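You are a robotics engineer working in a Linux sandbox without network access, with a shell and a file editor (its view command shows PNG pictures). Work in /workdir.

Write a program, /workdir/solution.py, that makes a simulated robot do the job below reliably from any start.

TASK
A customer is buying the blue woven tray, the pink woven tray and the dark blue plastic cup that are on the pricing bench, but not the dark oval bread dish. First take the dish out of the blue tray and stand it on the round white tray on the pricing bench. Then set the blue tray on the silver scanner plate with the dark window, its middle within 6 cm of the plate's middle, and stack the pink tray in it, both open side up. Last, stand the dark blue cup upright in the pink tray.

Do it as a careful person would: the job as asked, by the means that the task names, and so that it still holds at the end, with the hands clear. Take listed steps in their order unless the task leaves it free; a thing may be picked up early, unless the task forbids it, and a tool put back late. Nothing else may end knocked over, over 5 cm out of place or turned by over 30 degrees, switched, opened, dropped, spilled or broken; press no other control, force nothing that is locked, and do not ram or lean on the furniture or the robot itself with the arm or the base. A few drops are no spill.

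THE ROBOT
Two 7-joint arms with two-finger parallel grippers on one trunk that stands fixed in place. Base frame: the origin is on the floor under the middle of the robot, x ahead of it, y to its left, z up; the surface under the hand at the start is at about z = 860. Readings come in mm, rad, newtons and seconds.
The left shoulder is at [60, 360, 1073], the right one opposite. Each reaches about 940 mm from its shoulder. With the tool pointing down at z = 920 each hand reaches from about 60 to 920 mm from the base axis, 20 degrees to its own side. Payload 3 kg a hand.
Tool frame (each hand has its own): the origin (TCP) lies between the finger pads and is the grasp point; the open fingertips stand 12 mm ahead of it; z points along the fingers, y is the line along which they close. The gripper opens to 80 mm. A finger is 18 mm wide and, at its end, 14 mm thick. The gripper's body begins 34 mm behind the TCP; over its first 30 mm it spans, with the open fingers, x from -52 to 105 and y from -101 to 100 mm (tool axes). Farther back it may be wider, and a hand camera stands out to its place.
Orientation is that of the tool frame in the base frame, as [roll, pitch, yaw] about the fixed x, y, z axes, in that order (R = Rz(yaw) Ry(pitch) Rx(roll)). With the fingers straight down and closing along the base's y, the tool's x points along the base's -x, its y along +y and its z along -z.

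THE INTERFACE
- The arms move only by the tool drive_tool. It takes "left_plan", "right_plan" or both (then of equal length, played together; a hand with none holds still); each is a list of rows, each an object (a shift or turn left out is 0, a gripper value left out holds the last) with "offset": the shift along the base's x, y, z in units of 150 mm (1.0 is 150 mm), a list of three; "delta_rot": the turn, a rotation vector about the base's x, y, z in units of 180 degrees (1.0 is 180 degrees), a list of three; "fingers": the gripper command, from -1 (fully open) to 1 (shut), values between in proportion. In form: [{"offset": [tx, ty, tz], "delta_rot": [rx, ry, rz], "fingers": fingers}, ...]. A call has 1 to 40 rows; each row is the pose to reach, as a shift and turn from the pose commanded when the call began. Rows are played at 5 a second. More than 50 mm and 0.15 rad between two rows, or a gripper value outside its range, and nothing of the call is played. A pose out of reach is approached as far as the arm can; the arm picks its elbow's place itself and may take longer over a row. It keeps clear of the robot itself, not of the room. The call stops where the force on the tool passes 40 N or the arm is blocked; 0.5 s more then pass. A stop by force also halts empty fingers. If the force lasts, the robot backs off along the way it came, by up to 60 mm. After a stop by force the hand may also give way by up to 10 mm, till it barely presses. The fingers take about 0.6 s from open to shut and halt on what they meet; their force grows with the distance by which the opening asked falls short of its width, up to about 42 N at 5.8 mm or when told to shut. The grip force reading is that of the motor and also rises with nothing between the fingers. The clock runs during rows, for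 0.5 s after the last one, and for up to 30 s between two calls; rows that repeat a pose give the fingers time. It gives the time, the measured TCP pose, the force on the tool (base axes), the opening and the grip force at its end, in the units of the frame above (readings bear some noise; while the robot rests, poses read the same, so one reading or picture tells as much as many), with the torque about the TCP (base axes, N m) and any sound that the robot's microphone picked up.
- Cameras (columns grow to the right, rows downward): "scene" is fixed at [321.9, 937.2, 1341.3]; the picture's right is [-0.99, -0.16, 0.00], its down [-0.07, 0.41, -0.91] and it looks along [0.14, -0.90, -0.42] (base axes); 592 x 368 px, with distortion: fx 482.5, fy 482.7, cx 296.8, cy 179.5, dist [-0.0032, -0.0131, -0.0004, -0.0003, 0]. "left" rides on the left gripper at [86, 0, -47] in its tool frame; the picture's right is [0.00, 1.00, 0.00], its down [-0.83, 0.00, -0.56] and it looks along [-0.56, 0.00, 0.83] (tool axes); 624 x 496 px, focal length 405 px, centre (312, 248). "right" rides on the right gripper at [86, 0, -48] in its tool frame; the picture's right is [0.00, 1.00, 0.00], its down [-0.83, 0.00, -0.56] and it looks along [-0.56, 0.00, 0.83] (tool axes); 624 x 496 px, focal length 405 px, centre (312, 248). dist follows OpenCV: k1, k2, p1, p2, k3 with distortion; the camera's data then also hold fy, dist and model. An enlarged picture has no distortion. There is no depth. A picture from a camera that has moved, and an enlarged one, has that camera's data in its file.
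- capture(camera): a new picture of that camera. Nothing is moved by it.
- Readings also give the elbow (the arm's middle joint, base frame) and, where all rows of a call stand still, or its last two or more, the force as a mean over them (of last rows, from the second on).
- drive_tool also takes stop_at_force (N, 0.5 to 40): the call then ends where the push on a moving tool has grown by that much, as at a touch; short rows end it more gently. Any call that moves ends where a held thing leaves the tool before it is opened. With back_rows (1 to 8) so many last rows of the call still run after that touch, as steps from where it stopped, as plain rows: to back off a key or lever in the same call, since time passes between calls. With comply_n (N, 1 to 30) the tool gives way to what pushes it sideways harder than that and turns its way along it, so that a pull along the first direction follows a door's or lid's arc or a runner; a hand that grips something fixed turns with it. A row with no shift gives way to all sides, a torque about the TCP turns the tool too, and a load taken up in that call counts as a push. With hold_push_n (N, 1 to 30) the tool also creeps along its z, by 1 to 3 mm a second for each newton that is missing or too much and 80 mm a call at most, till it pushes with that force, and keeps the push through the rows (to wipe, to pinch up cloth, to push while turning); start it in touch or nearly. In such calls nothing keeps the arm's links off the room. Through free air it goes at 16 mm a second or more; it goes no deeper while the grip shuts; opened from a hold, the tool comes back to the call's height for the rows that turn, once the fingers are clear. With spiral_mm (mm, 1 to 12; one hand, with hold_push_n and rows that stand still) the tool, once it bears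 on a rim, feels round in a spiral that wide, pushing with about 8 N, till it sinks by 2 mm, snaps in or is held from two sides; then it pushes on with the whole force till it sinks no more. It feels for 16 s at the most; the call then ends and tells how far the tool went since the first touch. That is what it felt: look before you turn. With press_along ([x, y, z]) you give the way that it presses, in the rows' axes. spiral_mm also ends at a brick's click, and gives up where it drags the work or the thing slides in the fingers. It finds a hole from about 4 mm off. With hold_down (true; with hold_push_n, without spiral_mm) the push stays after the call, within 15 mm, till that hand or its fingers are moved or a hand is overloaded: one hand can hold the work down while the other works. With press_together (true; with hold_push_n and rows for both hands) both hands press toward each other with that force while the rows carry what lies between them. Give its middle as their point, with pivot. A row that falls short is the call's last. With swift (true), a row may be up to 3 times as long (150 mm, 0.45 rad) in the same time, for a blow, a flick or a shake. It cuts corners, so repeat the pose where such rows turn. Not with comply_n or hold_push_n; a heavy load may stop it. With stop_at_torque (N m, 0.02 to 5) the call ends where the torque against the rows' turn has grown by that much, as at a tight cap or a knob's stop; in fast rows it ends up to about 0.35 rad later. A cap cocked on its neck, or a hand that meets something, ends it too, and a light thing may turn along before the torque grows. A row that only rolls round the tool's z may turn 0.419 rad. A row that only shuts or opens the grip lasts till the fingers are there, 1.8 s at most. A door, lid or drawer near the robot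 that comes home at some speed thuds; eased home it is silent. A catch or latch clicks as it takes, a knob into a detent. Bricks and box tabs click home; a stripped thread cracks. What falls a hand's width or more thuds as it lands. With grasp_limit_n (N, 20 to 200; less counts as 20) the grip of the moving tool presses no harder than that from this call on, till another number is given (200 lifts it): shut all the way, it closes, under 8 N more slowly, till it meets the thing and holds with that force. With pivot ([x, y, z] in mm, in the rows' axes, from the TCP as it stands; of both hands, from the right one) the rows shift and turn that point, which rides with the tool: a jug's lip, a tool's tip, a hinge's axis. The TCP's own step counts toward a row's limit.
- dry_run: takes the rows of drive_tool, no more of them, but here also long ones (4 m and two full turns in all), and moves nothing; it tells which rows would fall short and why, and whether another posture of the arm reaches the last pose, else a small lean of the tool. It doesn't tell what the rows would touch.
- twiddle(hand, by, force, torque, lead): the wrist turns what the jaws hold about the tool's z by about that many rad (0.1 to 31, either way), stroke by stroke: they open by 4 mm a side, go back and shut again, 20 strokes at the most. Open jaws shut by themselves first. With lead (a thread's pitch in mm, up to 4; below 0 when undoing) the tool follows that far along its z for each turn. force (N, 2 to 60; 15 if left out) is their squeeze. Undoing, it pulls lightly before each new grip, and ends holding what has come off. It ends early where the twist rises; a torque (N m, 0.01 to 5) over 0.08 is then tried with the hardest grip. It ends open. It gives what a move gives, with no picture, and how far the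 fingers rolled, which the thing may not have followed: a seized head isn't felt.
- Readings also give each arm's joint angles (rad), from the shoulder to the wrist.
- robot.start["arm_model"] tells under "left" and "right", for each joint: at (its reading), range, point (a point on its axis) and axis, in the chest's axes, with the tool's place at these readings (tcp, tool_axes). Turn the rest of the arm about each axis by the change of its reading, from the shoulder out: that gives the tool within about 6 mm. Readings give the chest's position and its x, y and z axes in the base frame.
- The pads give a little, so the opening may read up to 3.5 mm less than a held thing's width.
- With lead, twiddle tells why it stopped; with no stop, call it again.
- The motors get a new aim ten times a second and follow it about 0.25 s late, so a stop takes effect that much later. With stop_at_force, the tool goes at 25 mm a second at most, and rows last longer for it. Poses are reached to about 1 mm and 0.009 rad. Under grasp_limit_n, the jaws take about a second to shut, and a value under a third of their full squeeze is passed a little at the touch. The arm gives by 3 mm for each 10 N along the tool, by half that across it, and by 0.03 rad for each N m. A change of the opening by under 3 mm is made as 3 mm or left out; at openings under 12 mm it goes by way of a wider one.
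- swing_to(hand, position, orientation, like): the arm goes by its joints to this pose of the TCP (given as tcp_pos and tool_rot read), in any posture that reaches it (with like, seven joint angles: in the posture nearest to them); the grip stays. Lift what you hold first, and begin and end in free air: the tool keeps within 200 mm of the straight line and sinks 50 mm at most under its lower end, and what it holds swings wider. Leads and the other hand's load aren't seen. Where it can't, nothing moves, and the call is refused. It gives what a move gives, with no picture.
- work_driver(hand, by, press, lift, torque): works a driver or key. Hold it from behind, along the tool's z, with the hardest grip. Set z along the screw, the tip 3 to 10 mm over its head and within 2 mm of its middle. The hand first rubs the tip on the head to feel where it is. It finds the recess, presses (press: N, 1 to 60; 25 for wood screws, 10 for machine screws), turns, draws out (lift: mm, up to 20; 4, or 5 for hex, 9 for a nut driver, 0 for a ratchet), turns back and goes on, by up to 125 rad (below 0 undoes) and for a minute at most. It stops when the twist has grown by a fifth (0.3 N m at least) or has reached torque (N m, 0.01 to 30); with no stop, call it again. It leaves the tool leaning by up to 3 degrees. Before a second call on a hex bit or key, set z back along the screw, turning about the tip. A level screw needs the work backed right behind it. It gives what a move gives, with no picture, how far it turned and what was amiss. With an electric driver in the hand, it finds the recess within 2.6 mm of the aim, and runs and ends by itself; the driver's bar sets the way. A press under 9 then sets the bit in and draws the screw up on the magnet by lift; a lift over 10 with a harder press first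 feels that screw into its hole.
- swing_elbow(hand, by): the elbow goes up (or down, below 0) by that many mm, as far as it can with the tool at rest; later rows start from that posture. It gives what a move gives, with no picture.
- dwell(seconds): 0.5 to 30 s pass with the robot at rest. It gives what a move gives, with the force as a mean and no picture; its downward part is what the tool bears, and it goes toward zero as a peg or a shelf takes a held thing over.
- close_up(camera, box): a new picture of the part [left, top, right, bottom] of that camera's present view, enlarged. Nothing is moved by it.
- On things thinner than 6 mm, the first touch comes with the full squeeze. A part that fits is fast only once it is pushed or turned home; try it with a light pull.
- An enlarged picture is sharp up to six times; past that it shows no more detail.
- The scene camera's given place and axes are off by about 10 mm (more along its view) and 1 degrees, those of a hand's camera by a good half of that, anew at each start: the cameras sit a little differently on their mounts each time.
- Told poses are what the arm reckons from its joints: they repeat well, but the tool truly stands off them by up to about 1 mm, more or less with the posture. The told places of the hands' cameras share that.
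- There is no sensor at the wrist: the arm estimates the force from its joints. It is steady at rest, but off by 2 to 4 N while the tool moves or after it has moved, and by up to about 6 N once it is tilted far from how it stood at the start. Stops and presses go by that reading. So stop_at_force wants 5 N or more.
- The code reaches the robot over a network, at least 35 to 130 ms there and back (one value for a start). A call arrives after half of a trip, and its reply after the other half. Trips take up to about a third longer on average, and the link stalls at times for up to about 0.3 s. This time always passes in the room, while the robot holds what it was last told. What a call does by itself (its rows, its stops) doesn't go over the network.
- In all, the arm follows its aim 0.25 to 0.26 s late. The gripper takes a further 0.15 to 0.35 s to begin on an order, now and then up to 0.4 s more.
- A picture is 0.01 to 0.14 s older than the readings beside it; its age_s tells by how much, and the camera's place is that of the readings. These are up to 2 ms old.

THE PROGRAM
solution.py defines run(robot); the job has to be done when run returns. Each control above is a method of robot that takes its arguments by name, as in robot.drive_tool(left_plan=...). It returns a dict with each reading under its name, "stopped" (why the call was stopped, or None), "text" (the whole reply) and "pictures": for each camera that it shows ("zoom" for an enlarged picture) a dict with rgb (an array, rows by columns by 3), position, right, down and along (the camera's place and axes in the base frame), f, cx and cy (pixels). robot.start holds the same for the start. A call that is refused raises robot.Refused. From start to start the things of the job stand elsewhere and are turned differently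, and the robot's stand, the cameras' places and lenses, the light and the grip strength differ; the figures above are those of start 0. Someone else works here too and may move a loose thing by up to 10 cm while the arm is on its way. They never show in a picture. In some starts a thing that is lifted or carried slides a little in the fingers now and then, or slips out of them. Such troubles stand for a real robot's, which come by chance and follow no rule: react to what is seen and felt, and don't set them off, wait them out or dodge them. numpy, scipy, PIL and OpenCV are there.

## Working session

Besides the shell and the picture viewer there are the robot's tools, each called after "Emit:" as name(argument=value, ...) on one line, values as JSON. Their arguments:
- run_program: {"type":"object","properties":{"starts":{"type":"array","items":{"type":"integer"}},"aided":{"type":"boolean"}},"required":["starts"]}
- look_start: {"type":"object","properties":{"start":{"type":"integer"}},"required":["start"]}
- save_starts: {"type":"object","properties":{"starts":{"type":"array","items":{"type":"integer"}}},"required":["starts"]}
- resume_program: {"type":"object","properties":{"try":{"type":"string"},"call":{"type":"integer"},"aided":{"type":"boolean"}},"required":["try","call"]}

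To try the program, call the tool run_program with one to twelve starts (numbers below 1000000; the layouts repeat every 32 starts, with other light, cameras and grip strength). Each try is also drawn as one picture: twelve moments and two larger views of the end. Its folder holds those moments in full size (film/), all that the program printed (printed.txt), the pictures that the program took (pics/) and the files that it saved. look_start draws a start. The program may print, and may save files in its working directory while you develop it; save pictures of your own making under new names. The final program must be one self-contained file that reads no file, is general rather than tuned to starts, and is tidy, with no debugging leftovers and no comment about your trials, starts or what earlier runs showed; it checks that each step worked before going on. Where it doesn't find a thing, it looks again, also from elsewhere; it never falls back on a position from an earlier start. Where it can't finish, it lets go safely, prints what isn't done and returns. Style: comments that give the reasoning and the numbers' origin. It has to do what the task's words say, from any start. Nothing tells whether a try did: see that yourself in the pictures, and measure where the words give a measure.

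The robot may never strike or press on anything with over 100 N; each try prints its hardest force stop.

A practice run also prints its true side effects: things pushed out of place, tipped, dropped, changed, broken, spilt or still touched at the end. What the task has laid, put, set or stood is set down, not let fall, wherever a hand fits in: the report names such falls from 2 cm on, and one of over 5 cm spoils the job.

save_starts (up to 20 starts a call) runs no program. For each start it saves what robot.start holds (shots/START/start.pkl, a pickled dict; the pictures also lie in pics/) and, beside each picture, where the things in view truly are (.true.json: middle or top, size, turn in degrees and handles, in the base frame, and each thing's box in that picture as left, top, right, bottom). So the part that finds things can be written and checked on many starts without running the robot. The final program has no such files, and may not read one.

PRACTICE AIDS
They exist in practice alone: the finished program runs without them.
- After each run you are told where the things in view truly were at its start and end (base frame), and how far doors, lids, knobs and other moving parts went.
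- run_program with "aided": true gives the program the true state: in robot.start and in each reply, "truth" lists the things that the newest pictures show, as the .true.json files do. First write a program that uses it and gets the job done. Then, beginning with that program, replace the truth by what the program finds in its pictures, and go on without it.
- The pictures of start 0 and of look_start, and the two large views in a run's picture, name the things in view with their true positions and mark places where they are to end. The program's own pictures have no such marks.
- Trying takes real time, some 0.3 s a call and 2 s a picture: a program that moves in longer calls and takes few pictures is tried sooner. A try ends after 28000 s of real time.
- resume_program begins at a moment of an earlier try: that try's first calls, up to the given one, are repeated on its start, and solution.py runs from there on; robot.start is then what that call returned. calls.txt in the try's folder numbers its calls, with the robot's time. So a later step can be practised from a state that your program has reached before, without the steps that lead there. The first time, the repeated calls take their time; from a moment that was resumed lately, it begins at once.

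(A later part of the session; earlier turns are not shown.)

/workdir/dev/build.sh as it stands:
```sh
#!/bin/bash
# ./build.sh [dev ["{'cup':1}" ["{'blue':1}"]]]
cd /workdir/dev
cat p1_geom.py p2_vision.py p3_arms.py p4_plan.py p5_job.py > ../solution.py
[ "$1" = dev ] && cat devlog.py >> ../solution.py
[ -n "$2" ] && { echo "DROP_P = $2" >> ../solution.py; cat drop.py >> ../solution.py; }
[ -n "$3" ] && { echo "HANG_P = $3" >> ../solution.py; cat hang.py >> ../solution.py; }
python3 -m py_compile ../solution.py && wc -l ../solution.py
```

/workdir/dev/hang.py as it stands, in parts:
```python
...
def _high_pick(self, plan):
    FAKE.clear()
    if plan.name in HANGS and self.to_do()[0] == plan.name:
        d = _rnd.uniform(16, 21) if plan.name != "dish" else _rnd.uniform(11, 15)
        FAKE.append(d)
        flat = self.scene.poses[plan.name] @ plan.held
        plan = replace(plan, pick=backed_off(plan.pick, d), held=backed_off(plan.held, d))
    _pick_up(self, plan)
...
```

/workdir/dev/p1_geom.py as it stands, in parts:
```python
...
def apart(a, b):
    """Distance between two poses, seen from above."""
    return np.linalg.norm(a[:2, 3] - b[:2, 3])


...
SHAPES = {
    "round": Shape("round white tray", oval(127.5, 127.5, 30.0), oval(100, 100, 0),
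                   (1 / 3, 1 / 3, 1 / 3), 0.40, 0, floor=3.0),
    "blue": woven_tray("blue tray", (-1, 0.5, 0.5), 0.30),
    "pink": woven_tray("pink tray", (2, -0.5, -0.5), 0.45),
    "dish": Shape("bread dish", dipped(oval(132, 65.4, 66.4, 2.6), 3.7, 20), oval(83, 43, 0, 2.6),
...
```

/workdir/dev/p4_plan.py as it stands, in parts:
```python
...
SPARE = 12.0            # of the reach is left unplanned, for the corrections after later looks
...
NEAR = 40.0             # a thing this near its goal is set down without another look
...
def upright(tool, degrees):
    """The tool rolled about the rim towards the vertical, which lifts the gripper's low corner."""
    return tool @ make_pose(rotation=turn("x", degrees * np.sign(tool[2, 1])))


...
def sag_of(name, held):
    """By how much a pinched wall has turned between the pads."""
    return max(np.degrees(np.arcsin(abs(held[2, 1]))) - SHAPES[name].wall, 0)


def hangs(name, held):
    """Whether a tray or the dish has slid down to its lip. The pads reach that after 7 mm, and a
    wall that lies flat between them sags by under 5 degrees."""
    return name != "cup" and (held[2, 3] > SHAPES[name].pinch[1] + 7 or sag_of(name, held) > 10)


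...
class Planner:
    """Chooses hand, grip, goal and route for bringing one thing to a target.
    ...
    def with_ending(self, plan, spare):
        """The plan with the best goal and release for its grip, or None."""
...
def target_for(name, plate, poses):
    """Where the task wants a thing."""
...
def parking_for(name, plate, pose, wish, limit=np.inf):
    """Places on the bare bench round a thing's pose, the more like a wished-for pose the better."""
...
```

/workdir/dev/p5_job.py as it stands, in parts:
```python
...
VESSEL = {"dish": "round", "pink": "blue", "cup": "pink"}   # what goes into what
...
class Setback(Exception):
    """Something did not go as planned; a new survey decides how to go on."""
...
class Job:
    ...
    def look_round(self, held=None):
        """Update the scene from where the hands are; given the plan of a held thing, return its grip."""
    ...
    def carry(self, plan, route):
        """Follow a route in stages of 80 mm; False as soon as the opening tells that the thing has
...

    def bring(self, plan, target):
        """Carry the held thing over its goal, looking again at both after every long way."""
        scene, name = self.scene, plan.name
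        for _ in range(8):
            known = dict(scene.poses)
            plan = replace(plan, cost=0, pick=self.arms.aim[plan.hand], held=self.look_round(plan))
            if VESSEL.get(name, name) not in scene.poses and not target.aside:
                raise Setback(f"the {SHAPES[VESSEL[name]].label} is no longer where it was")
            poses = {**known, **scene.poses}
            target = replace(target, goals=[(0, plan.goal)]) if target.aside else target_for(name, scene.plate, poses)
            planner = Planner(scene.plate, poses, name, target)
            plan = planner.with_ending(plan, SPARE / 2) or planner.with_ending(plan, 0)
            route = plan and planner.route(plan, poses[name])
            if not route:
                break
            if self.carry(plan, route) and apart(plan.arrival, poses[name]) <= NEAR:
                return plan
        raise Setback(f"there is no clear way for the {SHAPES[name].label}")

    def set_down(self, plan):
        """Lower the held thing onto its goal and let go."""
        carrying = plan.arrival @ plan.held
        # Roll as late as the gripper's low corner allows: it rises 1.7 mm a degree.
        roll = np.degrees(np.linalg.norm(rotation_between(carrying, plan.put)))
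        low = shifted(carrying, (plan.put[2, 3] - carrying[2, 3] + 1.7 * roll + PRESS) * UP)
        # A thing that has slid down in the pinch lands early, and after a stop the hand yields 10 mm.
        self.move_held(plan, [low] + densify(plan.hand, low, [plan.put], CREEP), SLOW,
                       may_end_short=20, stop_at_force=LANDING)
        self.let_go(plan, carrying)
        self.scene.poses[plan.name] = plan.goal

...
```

```bash
cd /workdir/runs; grep -A24 "FORCED HANG pink" 039_start312/out.txt | grep -v "true $" | cut -c1-175; echo; grep -A13 "FORCED HANG pink" 039_start315/out.txt | grep -v "true $" | cut -c1-175;  echo; grep -A14 "FORCED HANG pink" 039_start304/out.txt | grep -v "true $" | cut -c1-175 | tail -9
```

```text
PRINT FORCED HANG pink 12 36 19 5.1
 grip pink d [ -0.2   3.6 -22.8] [-16.4   6.9  -0.6] centre [746.2 156.7 970.4] y106.4 t17.6 sup 0.99
 see#124 round 506,-112,860 y-0 t0 [0.77 0.97] | blue 804,-101,862 y-91 t0 [0.77 0.99] | dish 483,-111,863 y90 t0 [1.00 0.76] | cup 401,104,860 y0 t0 [0.70 1.00]
    true tray 806,-102,862 y269 t0 | tray 751,159,877 y104 t19
  #125 t194.4 l n7 [639.3, 82.5, 1119.1] F [0.1, 0.3, -0.6] op 4.7 40.3 
  #126 t195.9 l n5 [646.7, 30.6, 1120.1] F [-0.5, -0.2, -0.3] op 4.7 40.5 
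  #127 t197.5 l n5 [655.1, -21.3, 1120.5] F [-0.8, 0.2, -0.9] op 4.7 39.6 
  #128 t199.1 l n5 [664.8, -72.3, 1119.9] F [0.7, 0.3, -0.3] op 4.3 39.9 
  #129 t200.4 l n3 [669.5, -98.5, 1117.9] F [-0.7, 0.8, -1.7] op 4.3 40.3 
 grip pink d [ -3.8  -1.1 -23.2] [-28.8  -7.1  -2.2] centre [735.4 -74.1 973. ] y93.5 t45.2 sup 0.77
 see#131 round 506,-112,860 y-0 t0 [0.77 0.89] | blue 807,-105,862 y-91 t0 [0.71 1.00] | dish 483,-112,863 y90 t0 [1.00 0.77] | cup 401,103,860 y0 t0 [0.70 1.00]
    true tray 807,-106,862 y269 t0 | tray 738,-80,842 y101 t50
 GRIP LOST
 grip pink d [-13.   13.5 -16.8] [13.2 43.3 -2.2] centre [ 732.6 -217.9 1056.9] y59.9 t39.8 sup 0.40
  #135 t209.9 l n23 [636.7, 96.1, 1118.5] F [-0.5, -1.0, -0.9] op 3.5 40.1 
  #136 t211.5 l n22 [630.7, 131.6, 1048.7] F [-0.1, -0.4, 0.0] op 0.0 29.2 stopped in row 6 (left hand): the held thing left the tool; the commanded pose is now the measured o
  #137 t213.3 l n3 [630.8, 131.7, 1048.7] F [0.0, -0.4, -0.2] op 43.7 0.0 
  #138 t214.7 l n4 [601.9, 122.1, 1111.6] F [-0.1, -0.4, -0.4] op 43.7 0.1 
  #139 t215.6 l n2 [602.0, 121.2, 1119.7] F [-0.6, -0.3, -0.4] op 43.7 0.0 
PRINT Setback: the pink tray is not where the fingers should hold it.
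 see#142 round 506,-111,860 y-0 t0 [0.70 0.97] | blue 819,-83,862 y-89 t0 [0.61 0.98] | pink 757,218,897 y86 t15 [0.79 1.00] | dish 482,-110,863 y90 t0 [1.00 0.81] | cup 400,1
    true tray 693,-110,895 y89 t64 | tray 821,-84,862 y-89 t0 | tray 759,218,842 y85 t16
PLAN pink left c1.1 pick (629.9 232.6 943.3 y-94.5 t149.9) goal (756.7 369.8 860.0 y85.5 t0.0) put (629.1 379.9 906.5 y-94.5 t154.0) ASIDE
  #144 t231.3 l n14 [600.6, 252.1, 1120.3] F [0.2, 0.7, -0.7] op 79.6 0.1 
  #145 t233.3 l n5 [600.2, 251.6, 1003.6] F [-0.1, 2.0, -0.2] op 43.7 0.2 

PRINT FORCED HANG pink 7 31 21 5.0
 grip pink d [  0.   -2.4 -15.2] [-19.9   8.2  -1.1] centre [678.8 134.4 972.6] y78.6 t20.8 sup 1.00
 see#100 round 435,-138,860 y-0 t0 [0.79 0.95] | blue 747,-183,862 y-78 t0 [0.89 1.00] | dish 411,-137,863 y90 t0 [1.00 0.73]
    true tray 748,-184,862 y-78 t0 | tray 683,135,869 y256 t20
  #101 t161.2 l n16 [538.9, 326.2, 1027.0] F [1.3, 0.4, 1.4] op 4.7 40.8 
  #102 t166.0 l n10 [538.7, 325.8, 928.1] F [0.9, -1.7, 2.7] op 4.7 41.7 
  #103 t167.8 l n3 [538.5, 325.9, 927.4] F [1.4, -0.8, 0.3] op 43.9 0.1 
  #104 t169.3 l n4 [509.4, 335.8, 990.3] F [1.6, -2.6, -1.3] op 43.9 0.1 
  #105 t170.8 l n4 [509.2, 335.6, 1120.3] F [0.7, -1.6, -1.1] op 43.9 0.1 
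PRINT Setback: there is no clear way for the pink tray.
 see#108 round 435,-137,860 y-0 t0 [0.71 1.00] | blue 747,-183,862 y-78 t0 [0.80 1.00] | pink 671,285,860 y72 t0 [1.00 1.00] | dish 412,-136,863 y90 t0 [1.00 0.78] | cup 295,3
    true tray 671,284,860 y252 t0
PLAN pink left c2.9 pick (549.7 324.9 908.5 y71.9 t154.0) goal (747.2 -183.0 867.0 y101.7 t0.0) put (621.9 -209.0 942.5 y101.7 t160.0) 
  #110 t180.3 l n17 [520.5, 334.8, 1119.6] F [2.5, -1.2, -0.9] op 79.9 0.1 

  #104 t151.7 l n5 [591.8, -1.0, 1111.9] F [-0.8, -2.7, 2.3] op 4.6 43.0 
  #105 t153.3 l n4 [594.4, -46.6, 1110.2] F [0.3, -0.7, 1.7] op 4.4 42.9 
 grip pink d [-1.8 -2.4 -9. ] [-27.8  -4.7  -1.7] centre [669.7 -33.3 985.6] y93.5 t44.3 sup 0.99
 see#107 round 400,-50,860 y0 t0 [0.79 1.00] | blue 727,-50,862 y90 t0 [0.74 0.98] | dish 382,-49,863 y90 t0 [1.00 0.73]
    true tray 672,-34,853 y97 t45
 final goal (727.5 -50.1 867.0 y89.8 t0.0) put (585.9 -50.4 961.0 y90.5 t160.0)
  #109 t165.5 l n23 [585.8, -50.4, 961.1] F [0.6, -2.3, 2.4] op 4.8 43.3 
  #110 t167.3 l n3 [585.8, -50.4, 961.1] F [0.6, -2.2, 3.3] op 43.7 0.1 
  #111 t168.7 l n4 [554.7, -51.4, 1024.5] F [-0.4, -1.1, 2.3] op 43.7 0.0 
```

```bash
cd /workdir/dev; python3 - <<'E'
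from sub import sub
s=open('p5_job.py').read()
a=s.index('    def bring(self, plan, target):'); b=s.index('    def set_down(self, plan):')
new='''    def bring(self, plan, target):
        """Carry the held thing over its goal, looking again at both after every long way."""
        scene, name = self.scene, plan.name
        for _ in range(8):
            known = dict(scene.poses)
            plan = replace(plan, cost=0, pick=self.arms.aim[plan.hand], held=self.look_round(plan))
            if VESSEL.get(name, name) not in scene.poses and not target.aside:
                raise Setback(f"the {SHAPES[VESSEL[name]].label} is no longer where it was")
            poses = {**known, **scene.poses}
            target = replace(target, goals=[(0, plan.goal)]) if target.aside else target_for(name, scene.plate, poses)
            ways = onward_choices(scene.plate, poses, plan, target)
            if not ways:
                break
            _, target, plan, route = min(ways, key=lambda way: way[0])
            if self.carry(plan, route) and apart(plan.arrival, poses[name]) <= NEAR:
                return plan
        raise Setback(f"there is no clear way for the {SHAPES[name].label}")

'''
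open('p5_job.py','w').write(s[:a]+new+s[b:])
s=open('p4_plan.py').read().rstrip('\n')
s+='''


def onward_choices(plate, poses, plan, target):
    """(cost, target, plan, route) for each way to go on with a held thing.

    A grip on the lip does not last. A thing that hangs from it is rather set down at a clear place
    nearby and taken afresh, if that saves over 100 mm of way, which is 5 poses of a route."""
    name, targets, ways = plan.name, [target], []
    if hangs(name, plan.held):
        level = upright(plan.pick, -sag_of(name, plan.held)) @ np.linalg.inv(plan.held)
        targets.append(parking_for(name, plate, level, level))
    for detour, option in zip((0, 5), targets):
        planner = Planner(plate, poses, name, option)
        ending = planner.with_ending(plan, SPARE / 2) or planner.with_ending(plan, 0)
        route = ending and planner.route(ending, poses[name])
        if route:
            ways.append((len(route) + detour, option, ending, route))
    return ways


'''
open('p4_plan.py','w').write(s)
E
tail -c 200 p4_plan.py | cat -A | tail -4; head -3 p5_job.py; tail -5 bak2/p4_plan.py | cat -A | cut -c1-60; sed -i 's/_rnd.uniform(16, 21)/_rnd.uniform(14, 20)/' hang.py; ./build.sh dev "" "dict(dish=.4,blue=1,pink=1)"
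```

```text
            ways.append((len(route) + detour, option, ending, route))$
    return ways$
$
$


# ---------------------------------------------------------------- keeping track of the things
        target = parking_for(name, plate, pose, wish, closer
    else:$
        return []$
    planner = Planner(plate, poses, name, target)$
    return [(plan.cost, planner, plan) for plan in planner.p
1630 ../solution.py
```

Emit:
run_program(starts=[312,315,319,321,304,310,306,323], aided=true)

```text
start 312: the program ran to its end; ended at 447 s after 273 calls; force stops 1, the hardest at 40 N; side effects: round tray was pushed out of place; picture: runs/040_start312/film.png
truly, at the start (base frame, mm): bread dish middle [600.0, -410.0, 898.0], turned 0.0 degrees; round tray middle [506.0, -112.0, 876.0], turned 10.0 degrees; woven tray middle [600.0, -410.0, 891.0], turned -90.0 degrees; scanner plate top [760.0, -100.0, 862.0], turned -90.0 degrees; woven tray middle [717.0, 355.0, 891.0], turned 57.0 degrees; plastic cup middle [401.0, 103.0, 910.0], turned 98.0 degrees; new tray top [717.0, 355.0, 864.0], turned 57.0 degrees; promotion sticker middle [642.0, -595.0, 861.0], turned -94.0 degrees; backing card middle [640.0, -630.0, 860.0], turned -94.0 degrees; promotion sticker middle [638.0, -665.0, 861.0], turned -94.0 degrees
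truly, at the end (base frame, mm): bread dish middle [544.0, 123.0, 897.0], turned 164.0 degrees; round tray middle [531.0, 77.0, 876.0], turned 35.0 degrees; woven tray middle [777.0, -89.0, 894.0], turned 164.0 degrees; scanner plate top [760.0, -100.0, 862.0], turned -90.0 degrees; woven tray middle [777.0, -89.0, 899.0], turned -16.0 degrees; plastic cup middle [775.0, -87.0, 922.0], turned 122.0 degrees; new tray top [777.0, -89.0, 872.0], turned -16.0 degrees
truly, parts that move: barcode scanner trigger turns from 0 (shut) to 12 (open) degrees: -0 at the start, -0 to -0 on the way, -0 at the end; price checker switch turns from -12 (shut) to 12 (open) degrees: 12 at the start, 12 to 12 on the way, 12 at the end; print key slides from 0 (shut) to 3 (open) mm: -0 at the start, -0 to -0 on the way, -0 at the end; printer lid turns from 0 (shut) to 95 (open) degrees: -0 at the start, -0 to -0 on the way, -0 at the end; clear key slides from 0 (shut) to 3 (open) mm: -0 at the start, -0 to -0 on the way, -0 at the end; left stock cupboard door turns from 0 (shut) to 108 (open) degrees: 0 at the start, 0 to 0 on the way, 0 at the end; cleaning cabinet drawer slides from 0 (shut) to 655 (open) mm: 0 at the start, 0 to 0 on the way, 0 at the end; top label chest drawer slides from 0 (shut) to 655 (open) mm: 0 at the start, 0 to 0 on the way, 0 at the end
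FORCED HANG dish 4 28 15 2.3
FORCED HANG blue 7 37 15 5.1
Setback: the blue tray was held up on its way.
Setback: the pink tray was held up on its way.
All done.

start 315: the program ran to its end; ended at 299 s after 192 calls; force stops 0; side effects: none; picture: runs/040_start315/film.png
truly, at the start (base frame, mm): bread dish middle [550.0, -460.0, 898.0], turned 0.0 degrees; round tray middle [435.0, -138.0, 876.0], turned -77.0 degrees; woven tray middle [550.0, -460.0, 891.0], turned -90.0 degrees; scanner plate top [710.0, -150.0, 862.0], turned -90.0 degrees; woven tray middle [670.0, 285.0, 891.0], turned 162.0 degrees; plastic cup middle [295.0, 319.0, 910.0], turned 20.0 degrees; new tray top [670.0, 285.0, 864.0], turned 162.0 degrees; print key middle [863.0, -478.0, 949.0], slid to -0.0 (shut 0.0, open 3.0)
truly, at the end (base frame, mm): bread dish middle [413.0, -137.0, 897.0], turned 90.0 degrees; round tray middle [435.0, -138.0, 876.0], turned -77.0 degrees; woven tray middle [743.0, -164.0, 893.0], turned 7.0 degrees; scanner plate top [710.0, -150.0, 862.0], turned -90.0 degrees; woven tray middle [743.0, -164.0, 899.0], turned -173.0 degrees; plastic cup middle [742.0, -161.0, 922.0], turned 27.0 degrees; new tray top [744.0, -164.0, 872.0], turned -173.0 degrees
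truly, parts that move: print key slides from 0 (shut) to 3 (open) mm: -0 at the start, -0 to -0 on the way, -0 at the end; barcode scanner trigger turns from 0 (shut) to 12 (open) degrees: -0 at the start, -0 to -0 on the way, -0 at the end; price checker switch turns from -12 (shut) to 12 (open) degrees: 12 at the start, 12 to 12 on the way, 12 at the end; clear key slides from 0 (shut) to 3 (open) mm: -0 at the start, -0 to -0 on the way, -0 at the end; printer lid turns from 0 (shut) to 95 (open) degrees: -0 at the start, -0 to -0 on the way, -0 at the end; top label chest drawer slides from 0 (shut) to 655 (open) mm: 0 at the start, 0 to 0 on the way, 0 at the end; second label chest drawer slides from 0 (shut) to 655 (open) mm: 0 at the start, 0 to 0 on the way, 0 at the end
Setback: the blue tray slipped out of the fingers.
FORCED HANG pink 3 29 16 5.0
All done.

start 319: the program ran to its end; ended at 264 s after 167 calls; force stops 0; side effects: none; picture: runs/040_start319/film.png
truly, at the start (base frame, mm): bread dish middle [600.0, -410.0, 898.0], turned 0.0 degrees; round tray middle [516.0, -72.0, 877.0], turned 114.0 degrees; woven tray middle [600.0, -410.0, 891.0], turned -90.0 degrees; scanner plate top [760.0, -100.0, 862.0], turned -90.0 degrees; woven tray middle [776.0, 412.0, 891.0], turned -156.0 degrees; plastic cup middle [339.0, 230.0, 910.0], turned -16.0 degrees; new tray top [776.0, 412.0, 864.0], turned -156.0 degrees
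truly, at the end (base frame, mm): bread dish middle [493.0, -70.0, 898.0], turned 90.0 degrees; round tray middle [516.0, -72.0, 877.0], turned 114.0 degrees; woven tray middle [810.0, -99.0, 894.0], turned -173.0 degrees; scanner plate top [760.0, -100.0, 862.0], turned -90.0 degrees; woven tray middle [810.0, -100.0, 898.0], turned -173.0 degrees; plastic cup middle [809.0, -96.0, 921.0], turned -8.0 degrees; new tray top [810.0, -100.0, 871.0], turned -173.0 degrees
truly, parts that move: barcode scanner trigger turns from 0 (shut) to 12 (open) degrees: -0 at the start, -0 to -0 on the way, -0 at the end; price checker switch turns from -12 (shut) to 12 (open) degrees: 12 at the start, 12 to 12 on the way, 12 at the end; clear key slides from 0 (shut) to 3 (open) mm: -0 at the start, -0 to -0 on the way, -0 at the end; print key slides from 0 (shut) to 3 (open) mm: -0 at the start, -0 to -0 on the way, -0 at the end; printer lid turns from 0 (shut) to 95 (open) degrees: -0 at the start, -0 to -0 on the way, -0 at the end; second label chest drawer slides from 0 (shut) to 655 (open) mm: 0 at the start, 0 to 0 on the way, 0 at the end
FORCED HANG blue 2 37 17 5.0
FORCED HANG pink 27 31 16 5.1
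All done.

start 321: the program ran to its end; ended at 309 s after 192 calls; force stops 0; side effects: none; picture: runs/040_start321/film.png
truly, at the start (base frame, mm): bread dish middle [500.0, -460.0, 898.0], turned 0.0 degrees; round tray middle [410.0, -152.0, 876.0], turned -89.0 degrees; woven tray middle [500.0, -460.0, 891.0], turned -90.0 degrees; scanner plate top [660.0, -150.0, 862.0], turned -90.0 degrees; woven tray middle [576.0, 424.0, 891.0], turned 80.0 degrees; plastic cup middle [246.0, 136.0, 910.0], turned -23.0 degrees; new tray top [576.0, 424.0, 864.0], turned 80.0 degrees; lid middle [955.0, 200.0, 1027.0], turned -80.0 degrees; print key middle [813.0, -478.0, 949.0], slid to -0.0 (shut 0.0, open 3.0); barcode scanner trigger middle [906.0, 25.0, 985.0], turned to -0.0 degrees (shut 0.0, open 12.0); barcode scanner middle [940.0, 25.0, 956.0], turned -90.0 degrees; glass storage jar middle [955.0, 200.0, 942.0], turned -80.0 degrees
truly, at the end (base frame, mm): bread dish middle [388.0, -150.0, 897.0], turned -90.0 degrees; round tray middle [410.0, -152.0, 876.0], turned -89.0 degrees; woven tray middle [678.0, -150.0, 894.0], turned 180.0 degrees; scanner plate top [660.0, -150.0, 862.0], turned -90.0 degrees; woven tray middle [678.0, -150.0, 899.0], turned 0.0 degrees; plastic cup middle [676.0, -149.0, 922.0], turned -22.0 degrees; new tray top [677.0, -150.0, 872.0], turned 0.0 degrees
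truly, parts that move: print key slides from 0 (shut) to 3 (open) mm: -0 at the start, -0 to -0 on the way, -0 at the end; barcode scanner trigger turns from 0 (shut) to 12 (open) degrees: -0 at the start, -0 to -0 on the way, -0 at the end; price checker switch turns from -12 (shut) to 12 (open) degrees: 12 at the start, 12 to 12 on the way, 12 at the end; clear key slides from 0 (shut) to 3 (open) mm: -0 at the start, -0 to -0 on the way, -0 at the end; printer lid turns from 0 (shut) to 95 (open) degrees: -0 at the start, -0 to -0 on the way, -0 at the end
FORCED HANG dish 4 28 15 2.3
Setback: the bread dish is no longer where it was.
FORCED HANG blue 29 37 20 4.6
FORCED HANG pink 30 47 16 4.9
All done.

start 304: the program ran to its end; ended at 256 s after 171 calls; force stops 0; side effects: none; picture: runs/040_start304/film.png
truly, at the start (base frame, mm): bread dish middle [550.0, -360.0, 898.0], turned 0.0 degrees; round tray middle [400.0, -50.0, 876.0], turned -90.0 degrees; woven tray middle [550.0, -360.0, 891.0], turned -90.0 degrees; scanner plate top [710.0, -50.0, 862.0], turned -90.0 degrees; woven tray middle [695.0, 464.0, 891.0], turned 23.0 degrees; plastic cup middle [361.0, 335.0, 910.0], turned 135.0 degrees; new tray top [695.0, 464.0, 864.0], turned 23.0 degrees; print key middle [863.0, -378.0, 949.0], slid to -0.0 (shut 0.0, open 3.0)
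truly, at the end (base frame, mm): bread dish middle [383.0, -48.0, 897.0], turned 90.0 degrees; round tray middle [400.0, -50.0, 876.0], turned -90.0 degrees; woven tray middle [727.0, -49.0, 894.0], turned 175.0 degrees; scanner plate top [710.0, -50.0, 862.0], turned -90.0 degrees; woven tray middle [727.0, -49.0, 899.0], turned -5.0 degrees; plastic cup middle [728.0, -49.0, 922.0], turned 159.0 degrees; new tray top [726.0, -49.0, 872.0], turned -5.0 degrees
truly, parts that move: print key slides from 0 (shut) to 3 (open) mm: -0 at the start, -0 to -0 on the way, -0 at the end; barcode scanner trigger turns from 0 (shut) to 12 (open) degrees: -0 at the start, -0 to -0 on the way, -0 at the end; price checker switch turns from -12 (shut) to 12 (open) degrees: 12 at the start, 12 to 12 on the way, 12 at the end; clear key slides from 0 (shut) to 3 (open) mm: -0 at the start, -0 to -0 on the way, -0 at the end; printer lid turns from 0 (shut) to 95 (open) degrees: -0 at the start, -0 to -0 on the way, -0 at the end; top label chest drawer slides from 0 (shut) to 655 (open) mm: 0 at the start, 0 to 0 on the way, 0 at the end; second label chest drawer slides from 0 (shut) to 655 (open) mm: 0 at the start, 0 to 0 on the way, 0 at the end
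FORCED HANG dish 13 29 12 2.1
Setback: the blue tray slipped out of the fingers.
FORCED HANG pink 25 32 17 4.8
All done.

start 310: the program ran to its end; ended at 341 s after 216 calls; force stops 2, the hardest at 48 N; side effects: none; picture: runs/040_start310/film.png
truly, at the start (base frame, mm): bread dish middle [500.0, -460.0, 898.0], turned 0.0 degrees; round tray middle [388.0, -93.0, 876.0], turned 177.0 degrees; woven tray middle [500.0, -460.0, 891.0], turned -90.0 degrees; scanner plate top [660.0, -150.0, 862.0], turned -90.0 degrees; woven tray middle [567.0, 373.0, 891.0], turned -84.0 degrees; plastic cup middle [426.0, 148.0, 910.0], turned 124.0 degrees; barcode scanner trigger middle [906.0, 25.0, 985.0], turned to -0.0 degrees (shut 0.0, open 12.0); barcode scanner middle [940.0, 25.0, 956.0], turned -90.0 degrees; lid middle [955.0, 200.0, 1027.0], turned -80.0 degrees; glass storage jar middle [955.0, 200.0, 942.0], turned -80.0 degrees; print key middle [813.0, -478.0, 949.0], slid to -0.0 (shut 0.0, open 3.0); top label chest drawer middle [544.0, 367.0, 741.0], slid to 0.0 (shut 0.0, open 655.0)
truly, at the end (base frame, mm): bread dish middle [339.0, -69.0, 897.0], turned 72.0 degrees; round tray middle [380.0, -86.0, 876.0], turned 180.0 degrees; woven tray middle [690.0, -150.0, 894.0], turned 2.0 degrees; scanner plate top [660.0, -150.0, 862.0], turned -90.0 degrees; woven tray middle [691.0, -150.0, 899.0], turned -178.0 degrees; plastic cup middle [690.0, -147.0, 922.0], turned 125.0 degrees; new tray top [691.0, -150.0, 872.0], turned -178.0 degrees
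truly, parts that move: barcode scanner trigger turns from 0 (shut) to 12 (open) degrees: -0 at the start, -0 to -0 on the way, -0 at the end; print key slides from 0 (shut) to 3 (open) mm: -0 at the start, -0 to -0 on the way, -0 at the end; top label chest drawer slides from 0 (shut) to 655 (open) mm: 0 at the start, 0 to 0 on the way, 0 at the end; price checker switch turns from -12 (shut) to 12 (open) degrees: 12 at the start, 12 to 12 on the way, 12 at the end; clear key slides from 0 (shut) to 3 (open) mm: -0 at the start, -0 to -0 on the way, -0 at the end; printer lid turns from 0 (shut) to 95 (open) degrees: -0 at the start, -0 to -0 on the way, -0 at the end; second label chest drawer slides from 0 (shut) to 655 (open) mm: 0 at the start, 0 to 0 on the way, 0 at the end
FORCED HANG dish 27 31 12 2.6
Setback: the blue tray was held up on its way.
Setback: the pink tray slipped out of the fingers.
All done.

start 306: the program ran to its end; ended at 284 s after 191 calls; force stops 0; side effects: none; picture: runs/040_start306/film.png
truly, at the start (base frame, mm): bread dish middle [650.0, -310.0, 898.0], turned 0.0 degrees; round tray middle [467.0, 1.0, 876.0], turned -15.0 degrees; woven tray middle [650.0, -310.0, 891.0], turned -90.0 degrees; scanner plate top [810.0, 0.0, 862.0], turned -90.0 degrees; woven tray middle [785.0, 448.0, 891.0], turned -69.0 degrees; plastic cup middle [452.0, 370.0, 910.0], turned -116.0 degrees; new tray top [785.0, 448.0, 864.0], turned -69.0 degrees
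truly, at the end (base frame, mm): bread dish middle [460.0, 9.0, 897.0], turned 91.0 degrees; round tray middle [466.0, 3.0, 876.0], turned -15.0 degrees; woven tray middle [801.0, 0.0, 894.0], turned -1.0 degrees; scanner plate top [810.0, 0.0, 862.0], turned -90.0 degrees; woven tray middle [801.0, 0.0, 898.0], turned -1.0 degrees; plastic cup middle [775.0, 0.0, 921.0], turned -118.0 degrees; new tray top [801.0, 0.0, 871.0], turned -1.0 degrees
truly, parts that move: barcode scanner trigger turns from 0 (shut) to 12 (open) degrees: -0 at the start, -0 to -0 on the way, -0 at the end; price checker switch turns from -12 (shut) to 12 (open) degrees: 12 at the start, 12 to 12 on the way, 12 at the end; print key slides from 0 (shut) to 3 (open) mm: -0 at the start, -0 to -0 on the way, -0 at the end; printer lid turns from 0 (shut) to 95 (open) degrees: -0 at the start, -0 to -0 on the way, -0 at the end; clear key slides from 0 (shut) to 3 (open) mm: -0 at the start, -0 to -0 on the way, -0 at the end; left stock cupboard door turns from 0 (shut) to 108 (open) degrees: 0 at the start, 0 to 0 on the way, 0 at the end; top label chest drawer slides from 0 (shut) to 655 (open) mm: 0 at the start, 0 to 0 on the way, 0 at the end; second label chest drawer slides from 0 (shut) to 655 (open) mm: 0 at the start, 0 to 0 on the way, 0 at the end
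Setback: the blue tray slipped out of the fingers.
Setback: the blue tray slipped out of the fingers.
FORCED HANG pink 18 38 15 4.8
All done.

start 323: the program ran to its end; ended at 336 s after 230 calls; force stops 0; side effects: none; picture: runs/040_start323/film.png
truly, at the start (base frame, mm): bread dish middle [600.0, -410.0, 898.0], turned 0.0 degrees; round tray middle [417.0, -83.0, 876.0], turned 70.0 degrees; woven tray middle [600.0, -410.0, 891.0], turned -90.0 degrees; scanner plate top [760.0, -100.0, 862.0], turned -90.0 degrees; woven tray middle [632.0, 378.0, 891.0], turned 12.0 degrees; plastic cup middle [375.0, 209.0, 910.0], turned -43.0 degrees; new tray top [632.0, 378.0, 864.0], turned 12.0 degrees; barcode scanner trigger middle [1006.0, 75.0, 985.0], turned to -0.0 degrees (shut 0.0, open 12.0); top label chest drawer middle [644.0, 417.0, 741.0], slid to 0.0 (shut 0.0, open 655.0)
truly, at the end (base frame, mm): bread dish middle [411.0, -82.0, 897.0], turned -90.0 degrees; round tray middle [417.0, -83.0, 876.0], turned 70.0 degrees; woven tray middle [748.0, -101.0, 893.0], turned 0.0 degrees; scanner plate top [760.0, -100.0, 862.0], turned -90.0 degrees; woven tray middle [748.0, -101.0, 898.0], turned 0.0 degrees; plastic cup middle [746.0, -98.0, 921.0], turned -44.0 degrees; new tray top [748.0, -101.0, 871.0], turned 0.0 degrees
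truly, parts that move: barcode scanner trigger turns from 0 (shut) to 12 (open) degrees: -0 at the start, -0 to -0 on the way, -0 at the end; top label chest drawer slides from 0 (shut) to 655 (open) mm: 0 at the start, 0 to 0 on the way, 0 at the end; price checker switch turns from -12 (shut) to 12 (open) degrees: 12 at the start, 12 to 12 on the way, 12 at the end; clear key slides from 0 (shut) to 3 (open) mm: -0 at the start, -0 to -0 on the way, -0 at the end; print key slides from 0 (shut) to 3 (open) mm: -0 at the start, -0 to -0 on the way, -0 at the end; printer lid turns from 0 (shut) to 95 (open) degrees: -0 at the start, -0 to -0 on the way, -0 at the end; left stock cupboard door turns from 0 (shut) to 108 (open) degrees: 0 at the start, 0 to 0 on the way, 0 at the end; second label chest drawer slides from 0 (shut) to 655 (open) mm: 0 at the start, 0 to 0 on the way, 0 at the end
Setback: the bread dish slipped out of the fingers.
Setback: the bread dish is not where the fingers should hold it.
FORCED HANG blue 1 37 20 5.1
FORCED HANG pink 2 29 20 5.1
All done.
```

```bash
cd /workdir; md5sum solution.py dev/final_v1.py; cd runs; grep -A46 "FORCED HANG blue" 040_start312/out.txt | grep -v "true $" | cut -c1-190
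```

```text
155b85bbabe61b3d9c25d7955787b587  solution.py
c2e8fb5a73c6d36b305f017c95aeaf83  dev/final_v1.py
PRINT FORCED HANG blue 7 37 15 5.1
 grip blue d [  1.1  -1.4 -12.8] [-17.2  -0.4   0.5] centre [ 615.  -316.   984.2] y-20.3 t16.9 sup 0.99
 see#93 round 505,-111,860 y-0 t0 [0.77 1.00] | pink 716,355,860 y146 t0 [0.35 1.00] | dish 489,-112,863 y89 t0 [0.71 0.79]
    true dish 488,-113,857 y90 t7 | tray 616,-316,911 y-21 t17
  #94 t141.9 r n7 [558.8, -482.2, 1120.2] F [0.4, 1.9, -2.3] op 5.1 40.5 
  #95 t143.7 r n6 [541.8, -553.3, 1077.5] F [-1.5, 2.0, -2.2] op 5.1 39.6 
  #96 swing right [0.098, -0.061, -0.611, 2.131, 0.45, 1.169, -0.351] None
  #97 t145.9 r n4 [532.6, -589.3, 1046.6] F [0.5, 2.0, -3.8] op 5.1 40.3 
 grip blue d [ 0.5 -1.4 -0.3] [-1.3  0.  -0.1] centre [ 575.6 -477.   976.8] y-20.3 t18.5 sup 1.00
 see#99 round 505,-111,860 y-0 t0 [0.81 1.00] | pink 716,355,860 y146 t0 [0.35 1.00] | dish 483,-112,863 y89 t0 [1.00 0.82]
    true dish 484,-111,863 y90 t0 | tray 575,-478,901 y-20 t18
  #100 t149.1 r n4 [531.7, -590.0, 1006.7] F [0.5, 2.5, -1.6] op 5.1 40.4 
 final goal (579.8 -462.8 860.0 y-20.1 t0.0) put (531.5 -590.1 916.6 y159.3 t154.0)
  #101 t153.5 r n10 [531.7, -590.1, 920.8] F [-2.0, 2.7, 11.0] op 5.1 40.1 
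  #102 t155.5 r n3 [532.0, -590.0, 920.3] F [1.2, 1.5, 0.9] op 44.1 0.0 
  #103 t156.9 r n4 [520.5, -618.5, 979.4] F [-0.8, 0.4, 0.8] op 44.1 0.1 
  #104 t158.5 r n5 [520.2, -618.6, 1120.3] F [-0.5, 2.5, -0.8] op 44.1 0.2 
 see#107 round 506,-111,860 y-0 t0 [0.72 0.91] | blue 579,-463,860 y-21 t0 [0.98 1.00] | pink 717,355,860 y147 t0 [1.00 1.00] | dish 484,-109,863 y90 t0 [1.00 0.79] | cup 401,104,860 y-0 t0 
    true tray 580,-464,860 y-21 t0
PLAN blue right c3.5 pick (624.5 -343.4 908.5 y159.3 t154.0) goal (804.8 -99.6 862.0 y89.9 t0.0) put (676.8 -99.3 908.5 y-90.1 t159.0) 
  #109 t173.1 r n8 [635.0, -314.6, 1119.3] F [0.0, 1.7, 1.1] op 80.0 0.1 
  #110 t175.3 r n6 [635.5, -314.6, 971.1] F [0.8, 1.7, 0.2] op 44.1 0.2 
 see#112 round 505,-111,860 y-0 t0 [0.81 1.00] | pink 716,355,860 y146 t0 [0.35 1.00] | dish 483,-112,863 y89 t0 [1.00 0.74]
  #113 t178.4 r n3 [630.1, -328.0, 941.1] F [0.2, 2.5, 1.2] op 44.1 0.1 
 see#115 round 505,-111,860 y-0 t0 [0.81 1.00] | pink 716,355,860 y146 t0 [0.35 1.00] | dish 483,-112,863 y89 t0 [1.00 0.74]
  #116 t181.1 r n3 [624.9, -343.3, 908.5] F [-0.4, 0.4, 0.9] op 44.1 0.1 
  #117 t182.7 r n3 [625.0, -343.5, 909.1] F [-0.6, 0.0, 2.6] op 2.0 40.1 
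  #118 t184.1 r n4 [624.3, -343.0, 938.7] F [-1.5, 2.3, -3.5] op 2.0 40.2 
 grip blue d [-0.2 -0.9  0. ] [-0.2 -0.8 -0.5] centre [ 576.8 -461.   920.4] y-21.7 t0.7 sup 1.00
 see#120 round 505,-111,860 y-0 t0 [0.81 1.00] | pink 716,355,860 y146 t0 [0.35 1.00] | dish 483,-112,863 y89 t0 [1.00 0.74]
    true tray 580,-462,884 y-21 t1
  #121 t188.0 r n6 [600.6, -299.8, 983.6] F [0.0, -0.5, -0.9] op 2.0 40.6 
  #122 t189.8 r n6 [571.5, -245.8, 1013.4] F [0.5, 2.3, -1.2] op 2.0 40.5 
  #123 t191.3 r n5 [544.8, -198.4, 1020.8] F [0.4, 1.6, -2.4] op 2.0 39.1 
  #124 t192.9 r n5 [524.6, -158.2, 1026.9] F [0.6, 0.4, -3.1] op 2.0 40.0 
  #125 t194.5 r n5 [512.8, -126.6, 1031.9] F [0.1, -1.3, -1.9] op 2.0 39.9 
  #126 t196.0 r n5 [511.6, -104.3, 1033.3] F [0.6, 1.4, -2.0] op 2.0 39.7 
  #127 t197.6 r n5 [520.5, -89.4, 1033.5] F [0.7, -1.0, -3.3] op 2.0 40.1 
  #128 t199.2 r n5 [539.4, -82.6, 1033.2] F [0.7, -1.0, -2.4] op 2.0 40.3 
  #129 t200.7 r n5 [569.5, -82.2, 1033.0] F [0.6, 0.6, -1.1] op 2.0 39.9 
  #130 t202.3 r n5 [607.3, -86.5, 1047.2] F [1.6, -0.5, -3.0] op 2.0 39.5 
  #131 t203.9 r n5 [652.7, -95.1, 1053.8] F [0.0, 1.2, -1.9] op 2.0 40.1 
  #132 t205.1 r n3 [677.8, -99.4, 1042.3] F [0.5, -0.6, -2.9] op 2.0 40.1 
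 grip blue d [ 1.4 -1.2  1. ] [1.3 1.1 0.5] centre [ 803.1  -95.8 1021.7] y91.0 t1.3 sup 1.00
 see#134 round 505,-111,860 y-0 t0 [0.68 0.95] | pink 716,355,860 y146 t0 [0.35 1.00] | dish 483,-112,863 y89 t0 [1.00 0.86]
```

View /workdir/runs/040_start312/film.png

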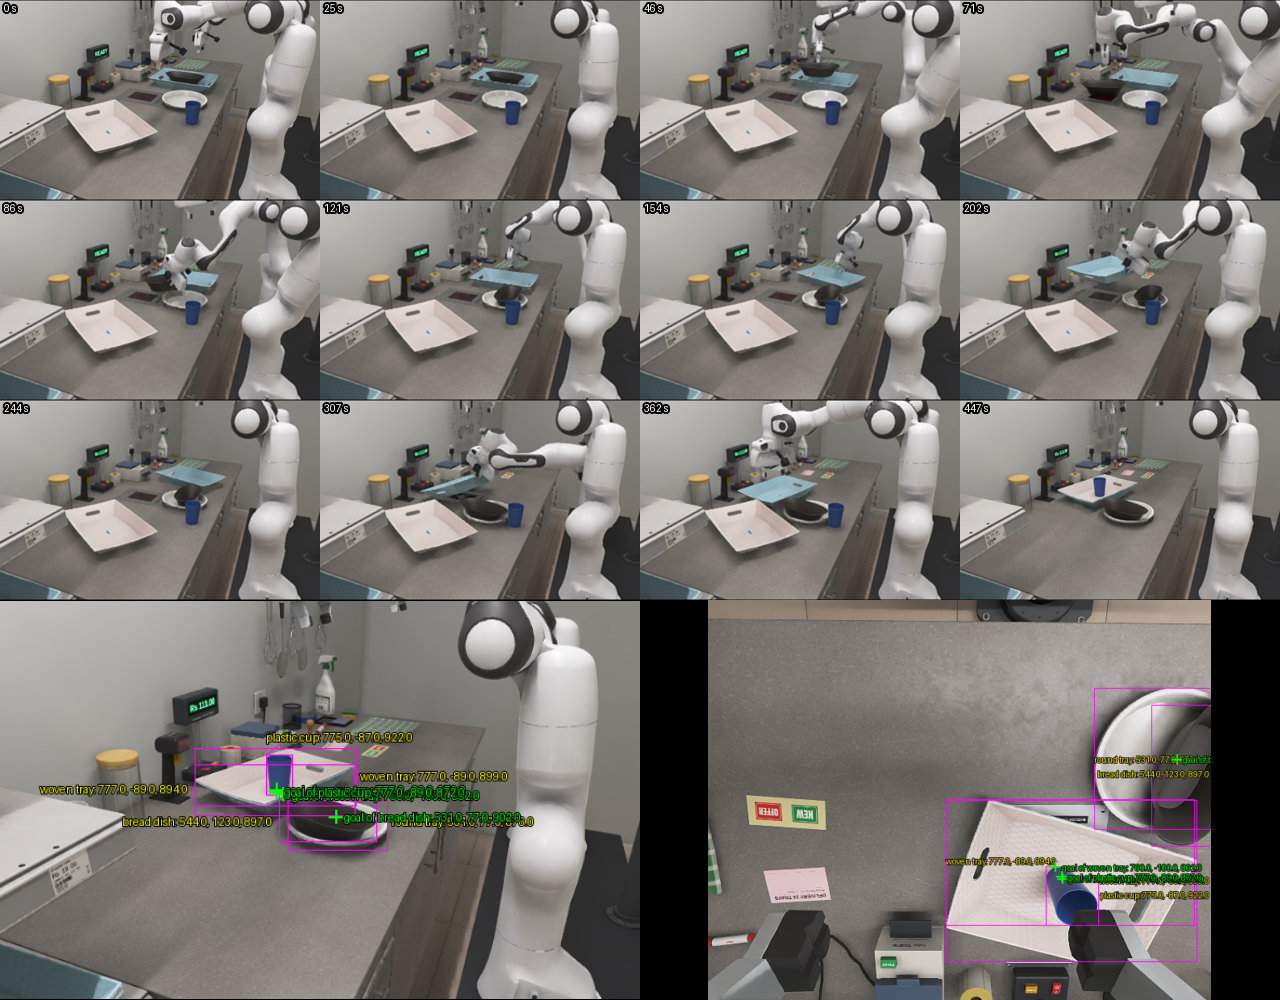

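```bash
cd /workdir/runs; sed -n '/see#134/,/PLAN cup/p' 040_start312/out.txt | grep -v "true $" | cut -c1-215 | head -48; echo ======; grep -B14 -A10 -m1 "passed its limit" 040_start310/out.txt | grep -v "true $" | cut -c1-215
```

```text
 see#134 round 505,-111,860 y-0 t0 [0.68 0.95] | pink 716,355,860 y146 t0 [0.35 1.00] | dish 483,-112,863 y89 t0 [1.00 0.86]
    true tray 805,-96,986 y91 t1
  #135 t208.5 r n6 [678.8, -100.9, 953.7] F [-1.7, 1.3, -0.6] op 5.1 39.9 
 grip blue d [-3.2 -0.2 -2.3] [9.3 0.4 0.8] centre [ 800.5 -101.4  913.2] y90.8 t9.4 sup 0.93
 see#137 round 505,-111,860 y-0 t0 [0.57 0.94] | pink 716,355,860 y146 t0 [0.35 1.00] | dish 483,-112,863 y89 t0 [0.58 0.79]
    true tray 806,-104,855 y91 t9 | tray 806,-104,856 y91 t9
  #138 t215.0 r n3 [678.1, -97.9, 967.4] F [1.6, 0.8, 0.0] op 5.1 40.0 
 final goal (804.8 -99.6 862.0 y89.9 t0.0) put (678.2 -97.3 910.6 y-91.1 t159.0)
  #139 t216.7 r n10 [673.6, -93.4, 949.2] F [-2.8, 0.4, 0.0] op 4.7 39.8 stopped in row 3 (right hand): the force on the tool passed its limit at 40 N (the readings are from after the
  #140 t224.4 r n32 [520.4, -89.6, 1104.0] F [0.3, -0.8, -3.7] op 5.1 39.6 
  #141 t231.2 r n31 [626.1, -343.8, 1009.6] F [-2.1, -0.5, -1.1] op 5.1 39.8 
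  #142 t235.9 r n10 [625.6, -343.1, 916.9] F [-4.5, 1.3, 15.8] op 5.1 40.0 
  #143 t239.0 r n3 [625.6, -343.1, 915.8] F [0.0, 0.2, 0.1] op 44.1 0.0 
  #144 t240.4 r n4 [635.7, -314.6, 971.9] F [0.3, 2.0, -0.4] op 44.1 0.1 
  #145 t242.0 r n5 [635.4, -314.7, 1120.4] F [0.7, 0.4, 2.6] op 44.1 0.0 
PRINT Setback: the blue tray was held up on its way.
 see#148 round 506,-110,860 y-0 t0 [0.70 0.91] | blue 580,-467,860 y-21 t0 [0.97 1.00] | pink 717,354,860 y146 t0 [1.00 1.00] | dish 484,-110,863 y89 t0 [1.00 0.78] | cup 401,103,860 y-0 t0 [1.00 1.00]
    true tray 580,-469,860 y-21 t0
PLAN blue right c3.7 pick (534.6 -586.2 908.5 y-21.0 t154.0) goal (804.8 -99.6 862.0 y-90.1 t0.0) put (676.8 -99.3 908.5 y-90.1 t159.0) 
  #150 t258.4 r n23 [524.3, -614.8, 1120.2] F [-0.9, 1.5, -3.4] op 80.0 0.1 
  #151 t260.6 r n6 [524.0, -614.9, 971.9] F [-0.5, 1.6, -1.8] op 44.1 0.1 
 see#153 round 505,-111,860 y-0 t0 [0.81 1.00] | pink 716,355,860 y146 t0 [0.35 1.00] | dish 483,-111,863 y89 t0 [1.00 0.74]
  #154 t263.1 r n3 [529.3, -601.3, 941.8] F [1.2, 1.0, -1.3] op 44.1 0.0 
 see#156 round 505,-111,860 y-0 t0 [0.81 1.00] | pink 716,355,860 y146 t0 [0.35 1.00] | dish 483,-111,863 y89 t0 [1.00 0.74]
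  #157 t265.9 r n3 [535.0, -585.9, 908.7] F [-1.0, 2.6, -0.5] op 44.1 0.0 
  #158 t268.0 r n3 [534.9, -585.9, 908.6] F [-1.1, 2.8, -0.9] op 1.6 39.7 
  #159 t269.4 r n4 [534.6, -586.1, 939.0] F [0.7, 0.1, -1.5] op 2.0 40.1 
 grip blue d [ 0.2 -1.2  0.6] [0.7 0.1 0.1] centre [ 579.6 -468.   918.9] y-21.0 t0.9 sup 1.00
 see#161 round 505,-110,860 y-0 t0 [0.81 1.00] | pink 716,356,860 y146 t0 [0.35 1.00] | dish 483,-111,863 y89 t0 [1.00 0.74]
    true tray 580,-468,884 y-21 t1 | tray 580,-468,885 y-21 t1
  #162 swing right [1.752, -0.258, -2.293, 2.229, 0.339, 0.855, -3.56] None
  #163 t274.8 r n6 [539.2, -548.3, 1026.8] F [-1.3, 1.4, -2.2] op 5.1 40.4 
 grip blue d [ 0.1  0.4 -0.2] [-2.5  5.2  1. ] centre [ 577.  -426.2 1014.5] y-17.7 t4.9 sup 0.74
 see#165 round 505,-111,860 y-0 t0 [0.81 1.00] | pink 716,355,860 y146 t0 [0.35 1.00] | dish 483,-112,863 y89 t0 [1.00 0.74]
    true tray 581,-441,864 y-21 t23
  #166 t278.7 r n6 [518.3, -496.2, 1051.9] F [0.5, 0.3, -3.4] op 5.1 39.9 
  #167 t280.3 r n5 [497.7, -430.0, 1052.8] F [2.2, -0.1, -0.8] op 5.1 40.2 
  #168 t281.9 r n5 [484.5, -366.4, 1052.4] F [-0.3, -2.1, -1.5] op 5.1 39.7 
  #169 t283.4 r n5 [483.5, -307.8, 1051.1] F [-0.3, 0.3, -1.3] op 5.1 39.9 
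  #170 t285.0 r n5 [494.7, -255.8, 1047.3] F [0.2, 0.2, -1.6] op 5.1 39.5 
  #171 t286.6 r n5 [520.1, -210.1, 1033.6] F [0.7, 0.1, -3.0] op 5.1 40.7 
  #172 t288.1 r n5 [557.9, -171.9, 1019.7] F [0.5, 0.5, -0.8] op 5.1 39.8 
  #173 t289.7 r n5 [607.8, -138.3, 982.5] F [0.7, -0.1, -2.2] op 5.1 40.4 
  #174 t291.3 r n5 [663.4, -106.9, 982.8] F [-0.2, -1.2, -2.0] op 5.1 40.0 
  #175 t292.2 r n2 [678.3, -100.1, 983.4] F [-1.1, -0.3, -0.5] op 5.1 39.6 
 grip blue d [  1.2   0.3 -13.3] [15.  -1.4 -0. ] centre [ 799.1 -104.4  920.6] y-91.9 t14.7 sup 1.00
 see#177 round 531,78,860 y-0 t0 [0.45 1.00] | pink 716,355,860 y146 t0 [0.35 1.00] | dish 545,121,860 y166 t0 [0.61 0.95]
    true dish 544,123,863 y164 t0 | round 531,77,860 y35 t0 | tray 803,-105,852 y268 t15 | cup 381,124,860 y107 t0
======
  #53 t87.1 r n3 [500.4, -306.4, 958.3] F [-1.1, 0.7, 0.1] op 43.8 0.0 
 see#55 round 388,-92,860 y-0 t0 [0.68 1.00] | dish 363,-93,863 y-90 t0 [0.95 0.95]
  #56 t89.7 r n3 [500.1, -322.2, 926.1] F [-1.0, 2.1, 1.6] op 43.8 0.0 
  #57 t91.3 r n3 [500.0, -322.1, 925.9] F [-0.9, 2.2, 1.7] op 5.1 23.1 
  #58 t92.8 r n4 [500.5, -321.7, 956.0] F [-4.1, 1.4, -0.3] op 5.2 23.0 
  #59 t97.2 r n10 [477.0, -293.6, 1093.7] F [-1.3, 0.5, -0.2] op 5.1 22.7 
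  #60 t98.8 r n5 [448.1, -247.8, 1093.7] F [1.3, -0.6, -2.5] op 5.0 23.5 
  #61 t100.5 r n5 [425.9, -209.3, 1120.7] F [-0.5, -1.2, -1.4] op 4.9 23.0 
  #62 t102.2 r n5 [413.3, -178.6, 1126.1] F [-1.7, -0.1, -4.0] op 3.1 23.4 
  #63 t104.0 r n5 [411.7, -157.2, 1127.3] F [0.0, -1.5, -1.5] op 3.1 22.8 
  #64 t105.6 r n5 [423.4, -143.5, 1126.6] F [-0.8, -1.8, -1.6] op 3.2 23.1 
  #65 t106.9 r n3 [434.1, -140.4, 1127.1] F [0.6, -1.2, -3.6] op 3.1 23.2 
  #66 t108.0 r n8 [433.6, -140.0, 1107.4] F [-1.4, -0.3, 0.5] op 3.3 23.0 stopped in row 3 (right hand): the force on the tool passed its limit at 40 N (the readings are from after the
  #67 t109.3 r n33 [431.6, -136.1, 1106.0] F [-3.2, 0.4, 3.3] op 3.2 22.7 stopped in row 4 (right hand): the force on the tool passed its limit at 48 N (the readings are from after the
  #68 t110.8 r n12 [429.6, -133.7, 1104.9] F [-1.2, -1.1, 2.9] op 3.2 22.7 stopped in row 2 (right hand): the force on the tool changed by as much as was asked; the commanded pose now l
  #69 t112.4 r n3 [429.3, -133.7, 1104.9] F [-1.7, -0.9, 1.1] op 43.9 0.3 
PRINT Setback: the blue tray was held up on its way.
 see#74 round 380,-85,860 y-0 t0 [0.47 0.84] | blue 488,-168,894 y65 t18 [0.81 1.00] | pink 567,373,860 y6 t0 [0.90 1.00] | dish LOST | cup 427,148,860 y-0 t0 [1.00 1.00]
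    true dish 352,-76,851 y72 t18 | round 380,-86,860 y180 t0 | tray 488,-169,851 y65 t18
 see#77 round 380,-85,860 y-0 t0 [0.46 1.00] | blue 487,-168,895 y65 t18 [1.00 1.00] | pink 567,374,860 y6 t0 [0.90 1.00] | dish 352,-76,876 y72 t17 [0.69 0.85] | cup 426,149,860 y-0 t0 [1.00 0.97]
 see#77 round 380,-85,860 y-0 t0 [0.46 1.00] | blue 487,-168,895 y65 t18 [1.00 1.00] | pink 567,374,860 y6 t0 [0.90 1.00] | dish 352,-76,876 y72 t17 [0.69 0.81] | cup 426,149,860 y-0 t0 [1.00 0.97]
PLAN blue right c3.0 pick (382.1 -118.5 980.5 y-115.0 t171.9) goal (558.8 -364.1 860.0 y65.0 t0.0) put (442.7 -310.1 906.5 y-115.0 t164.0) ASIDE
```

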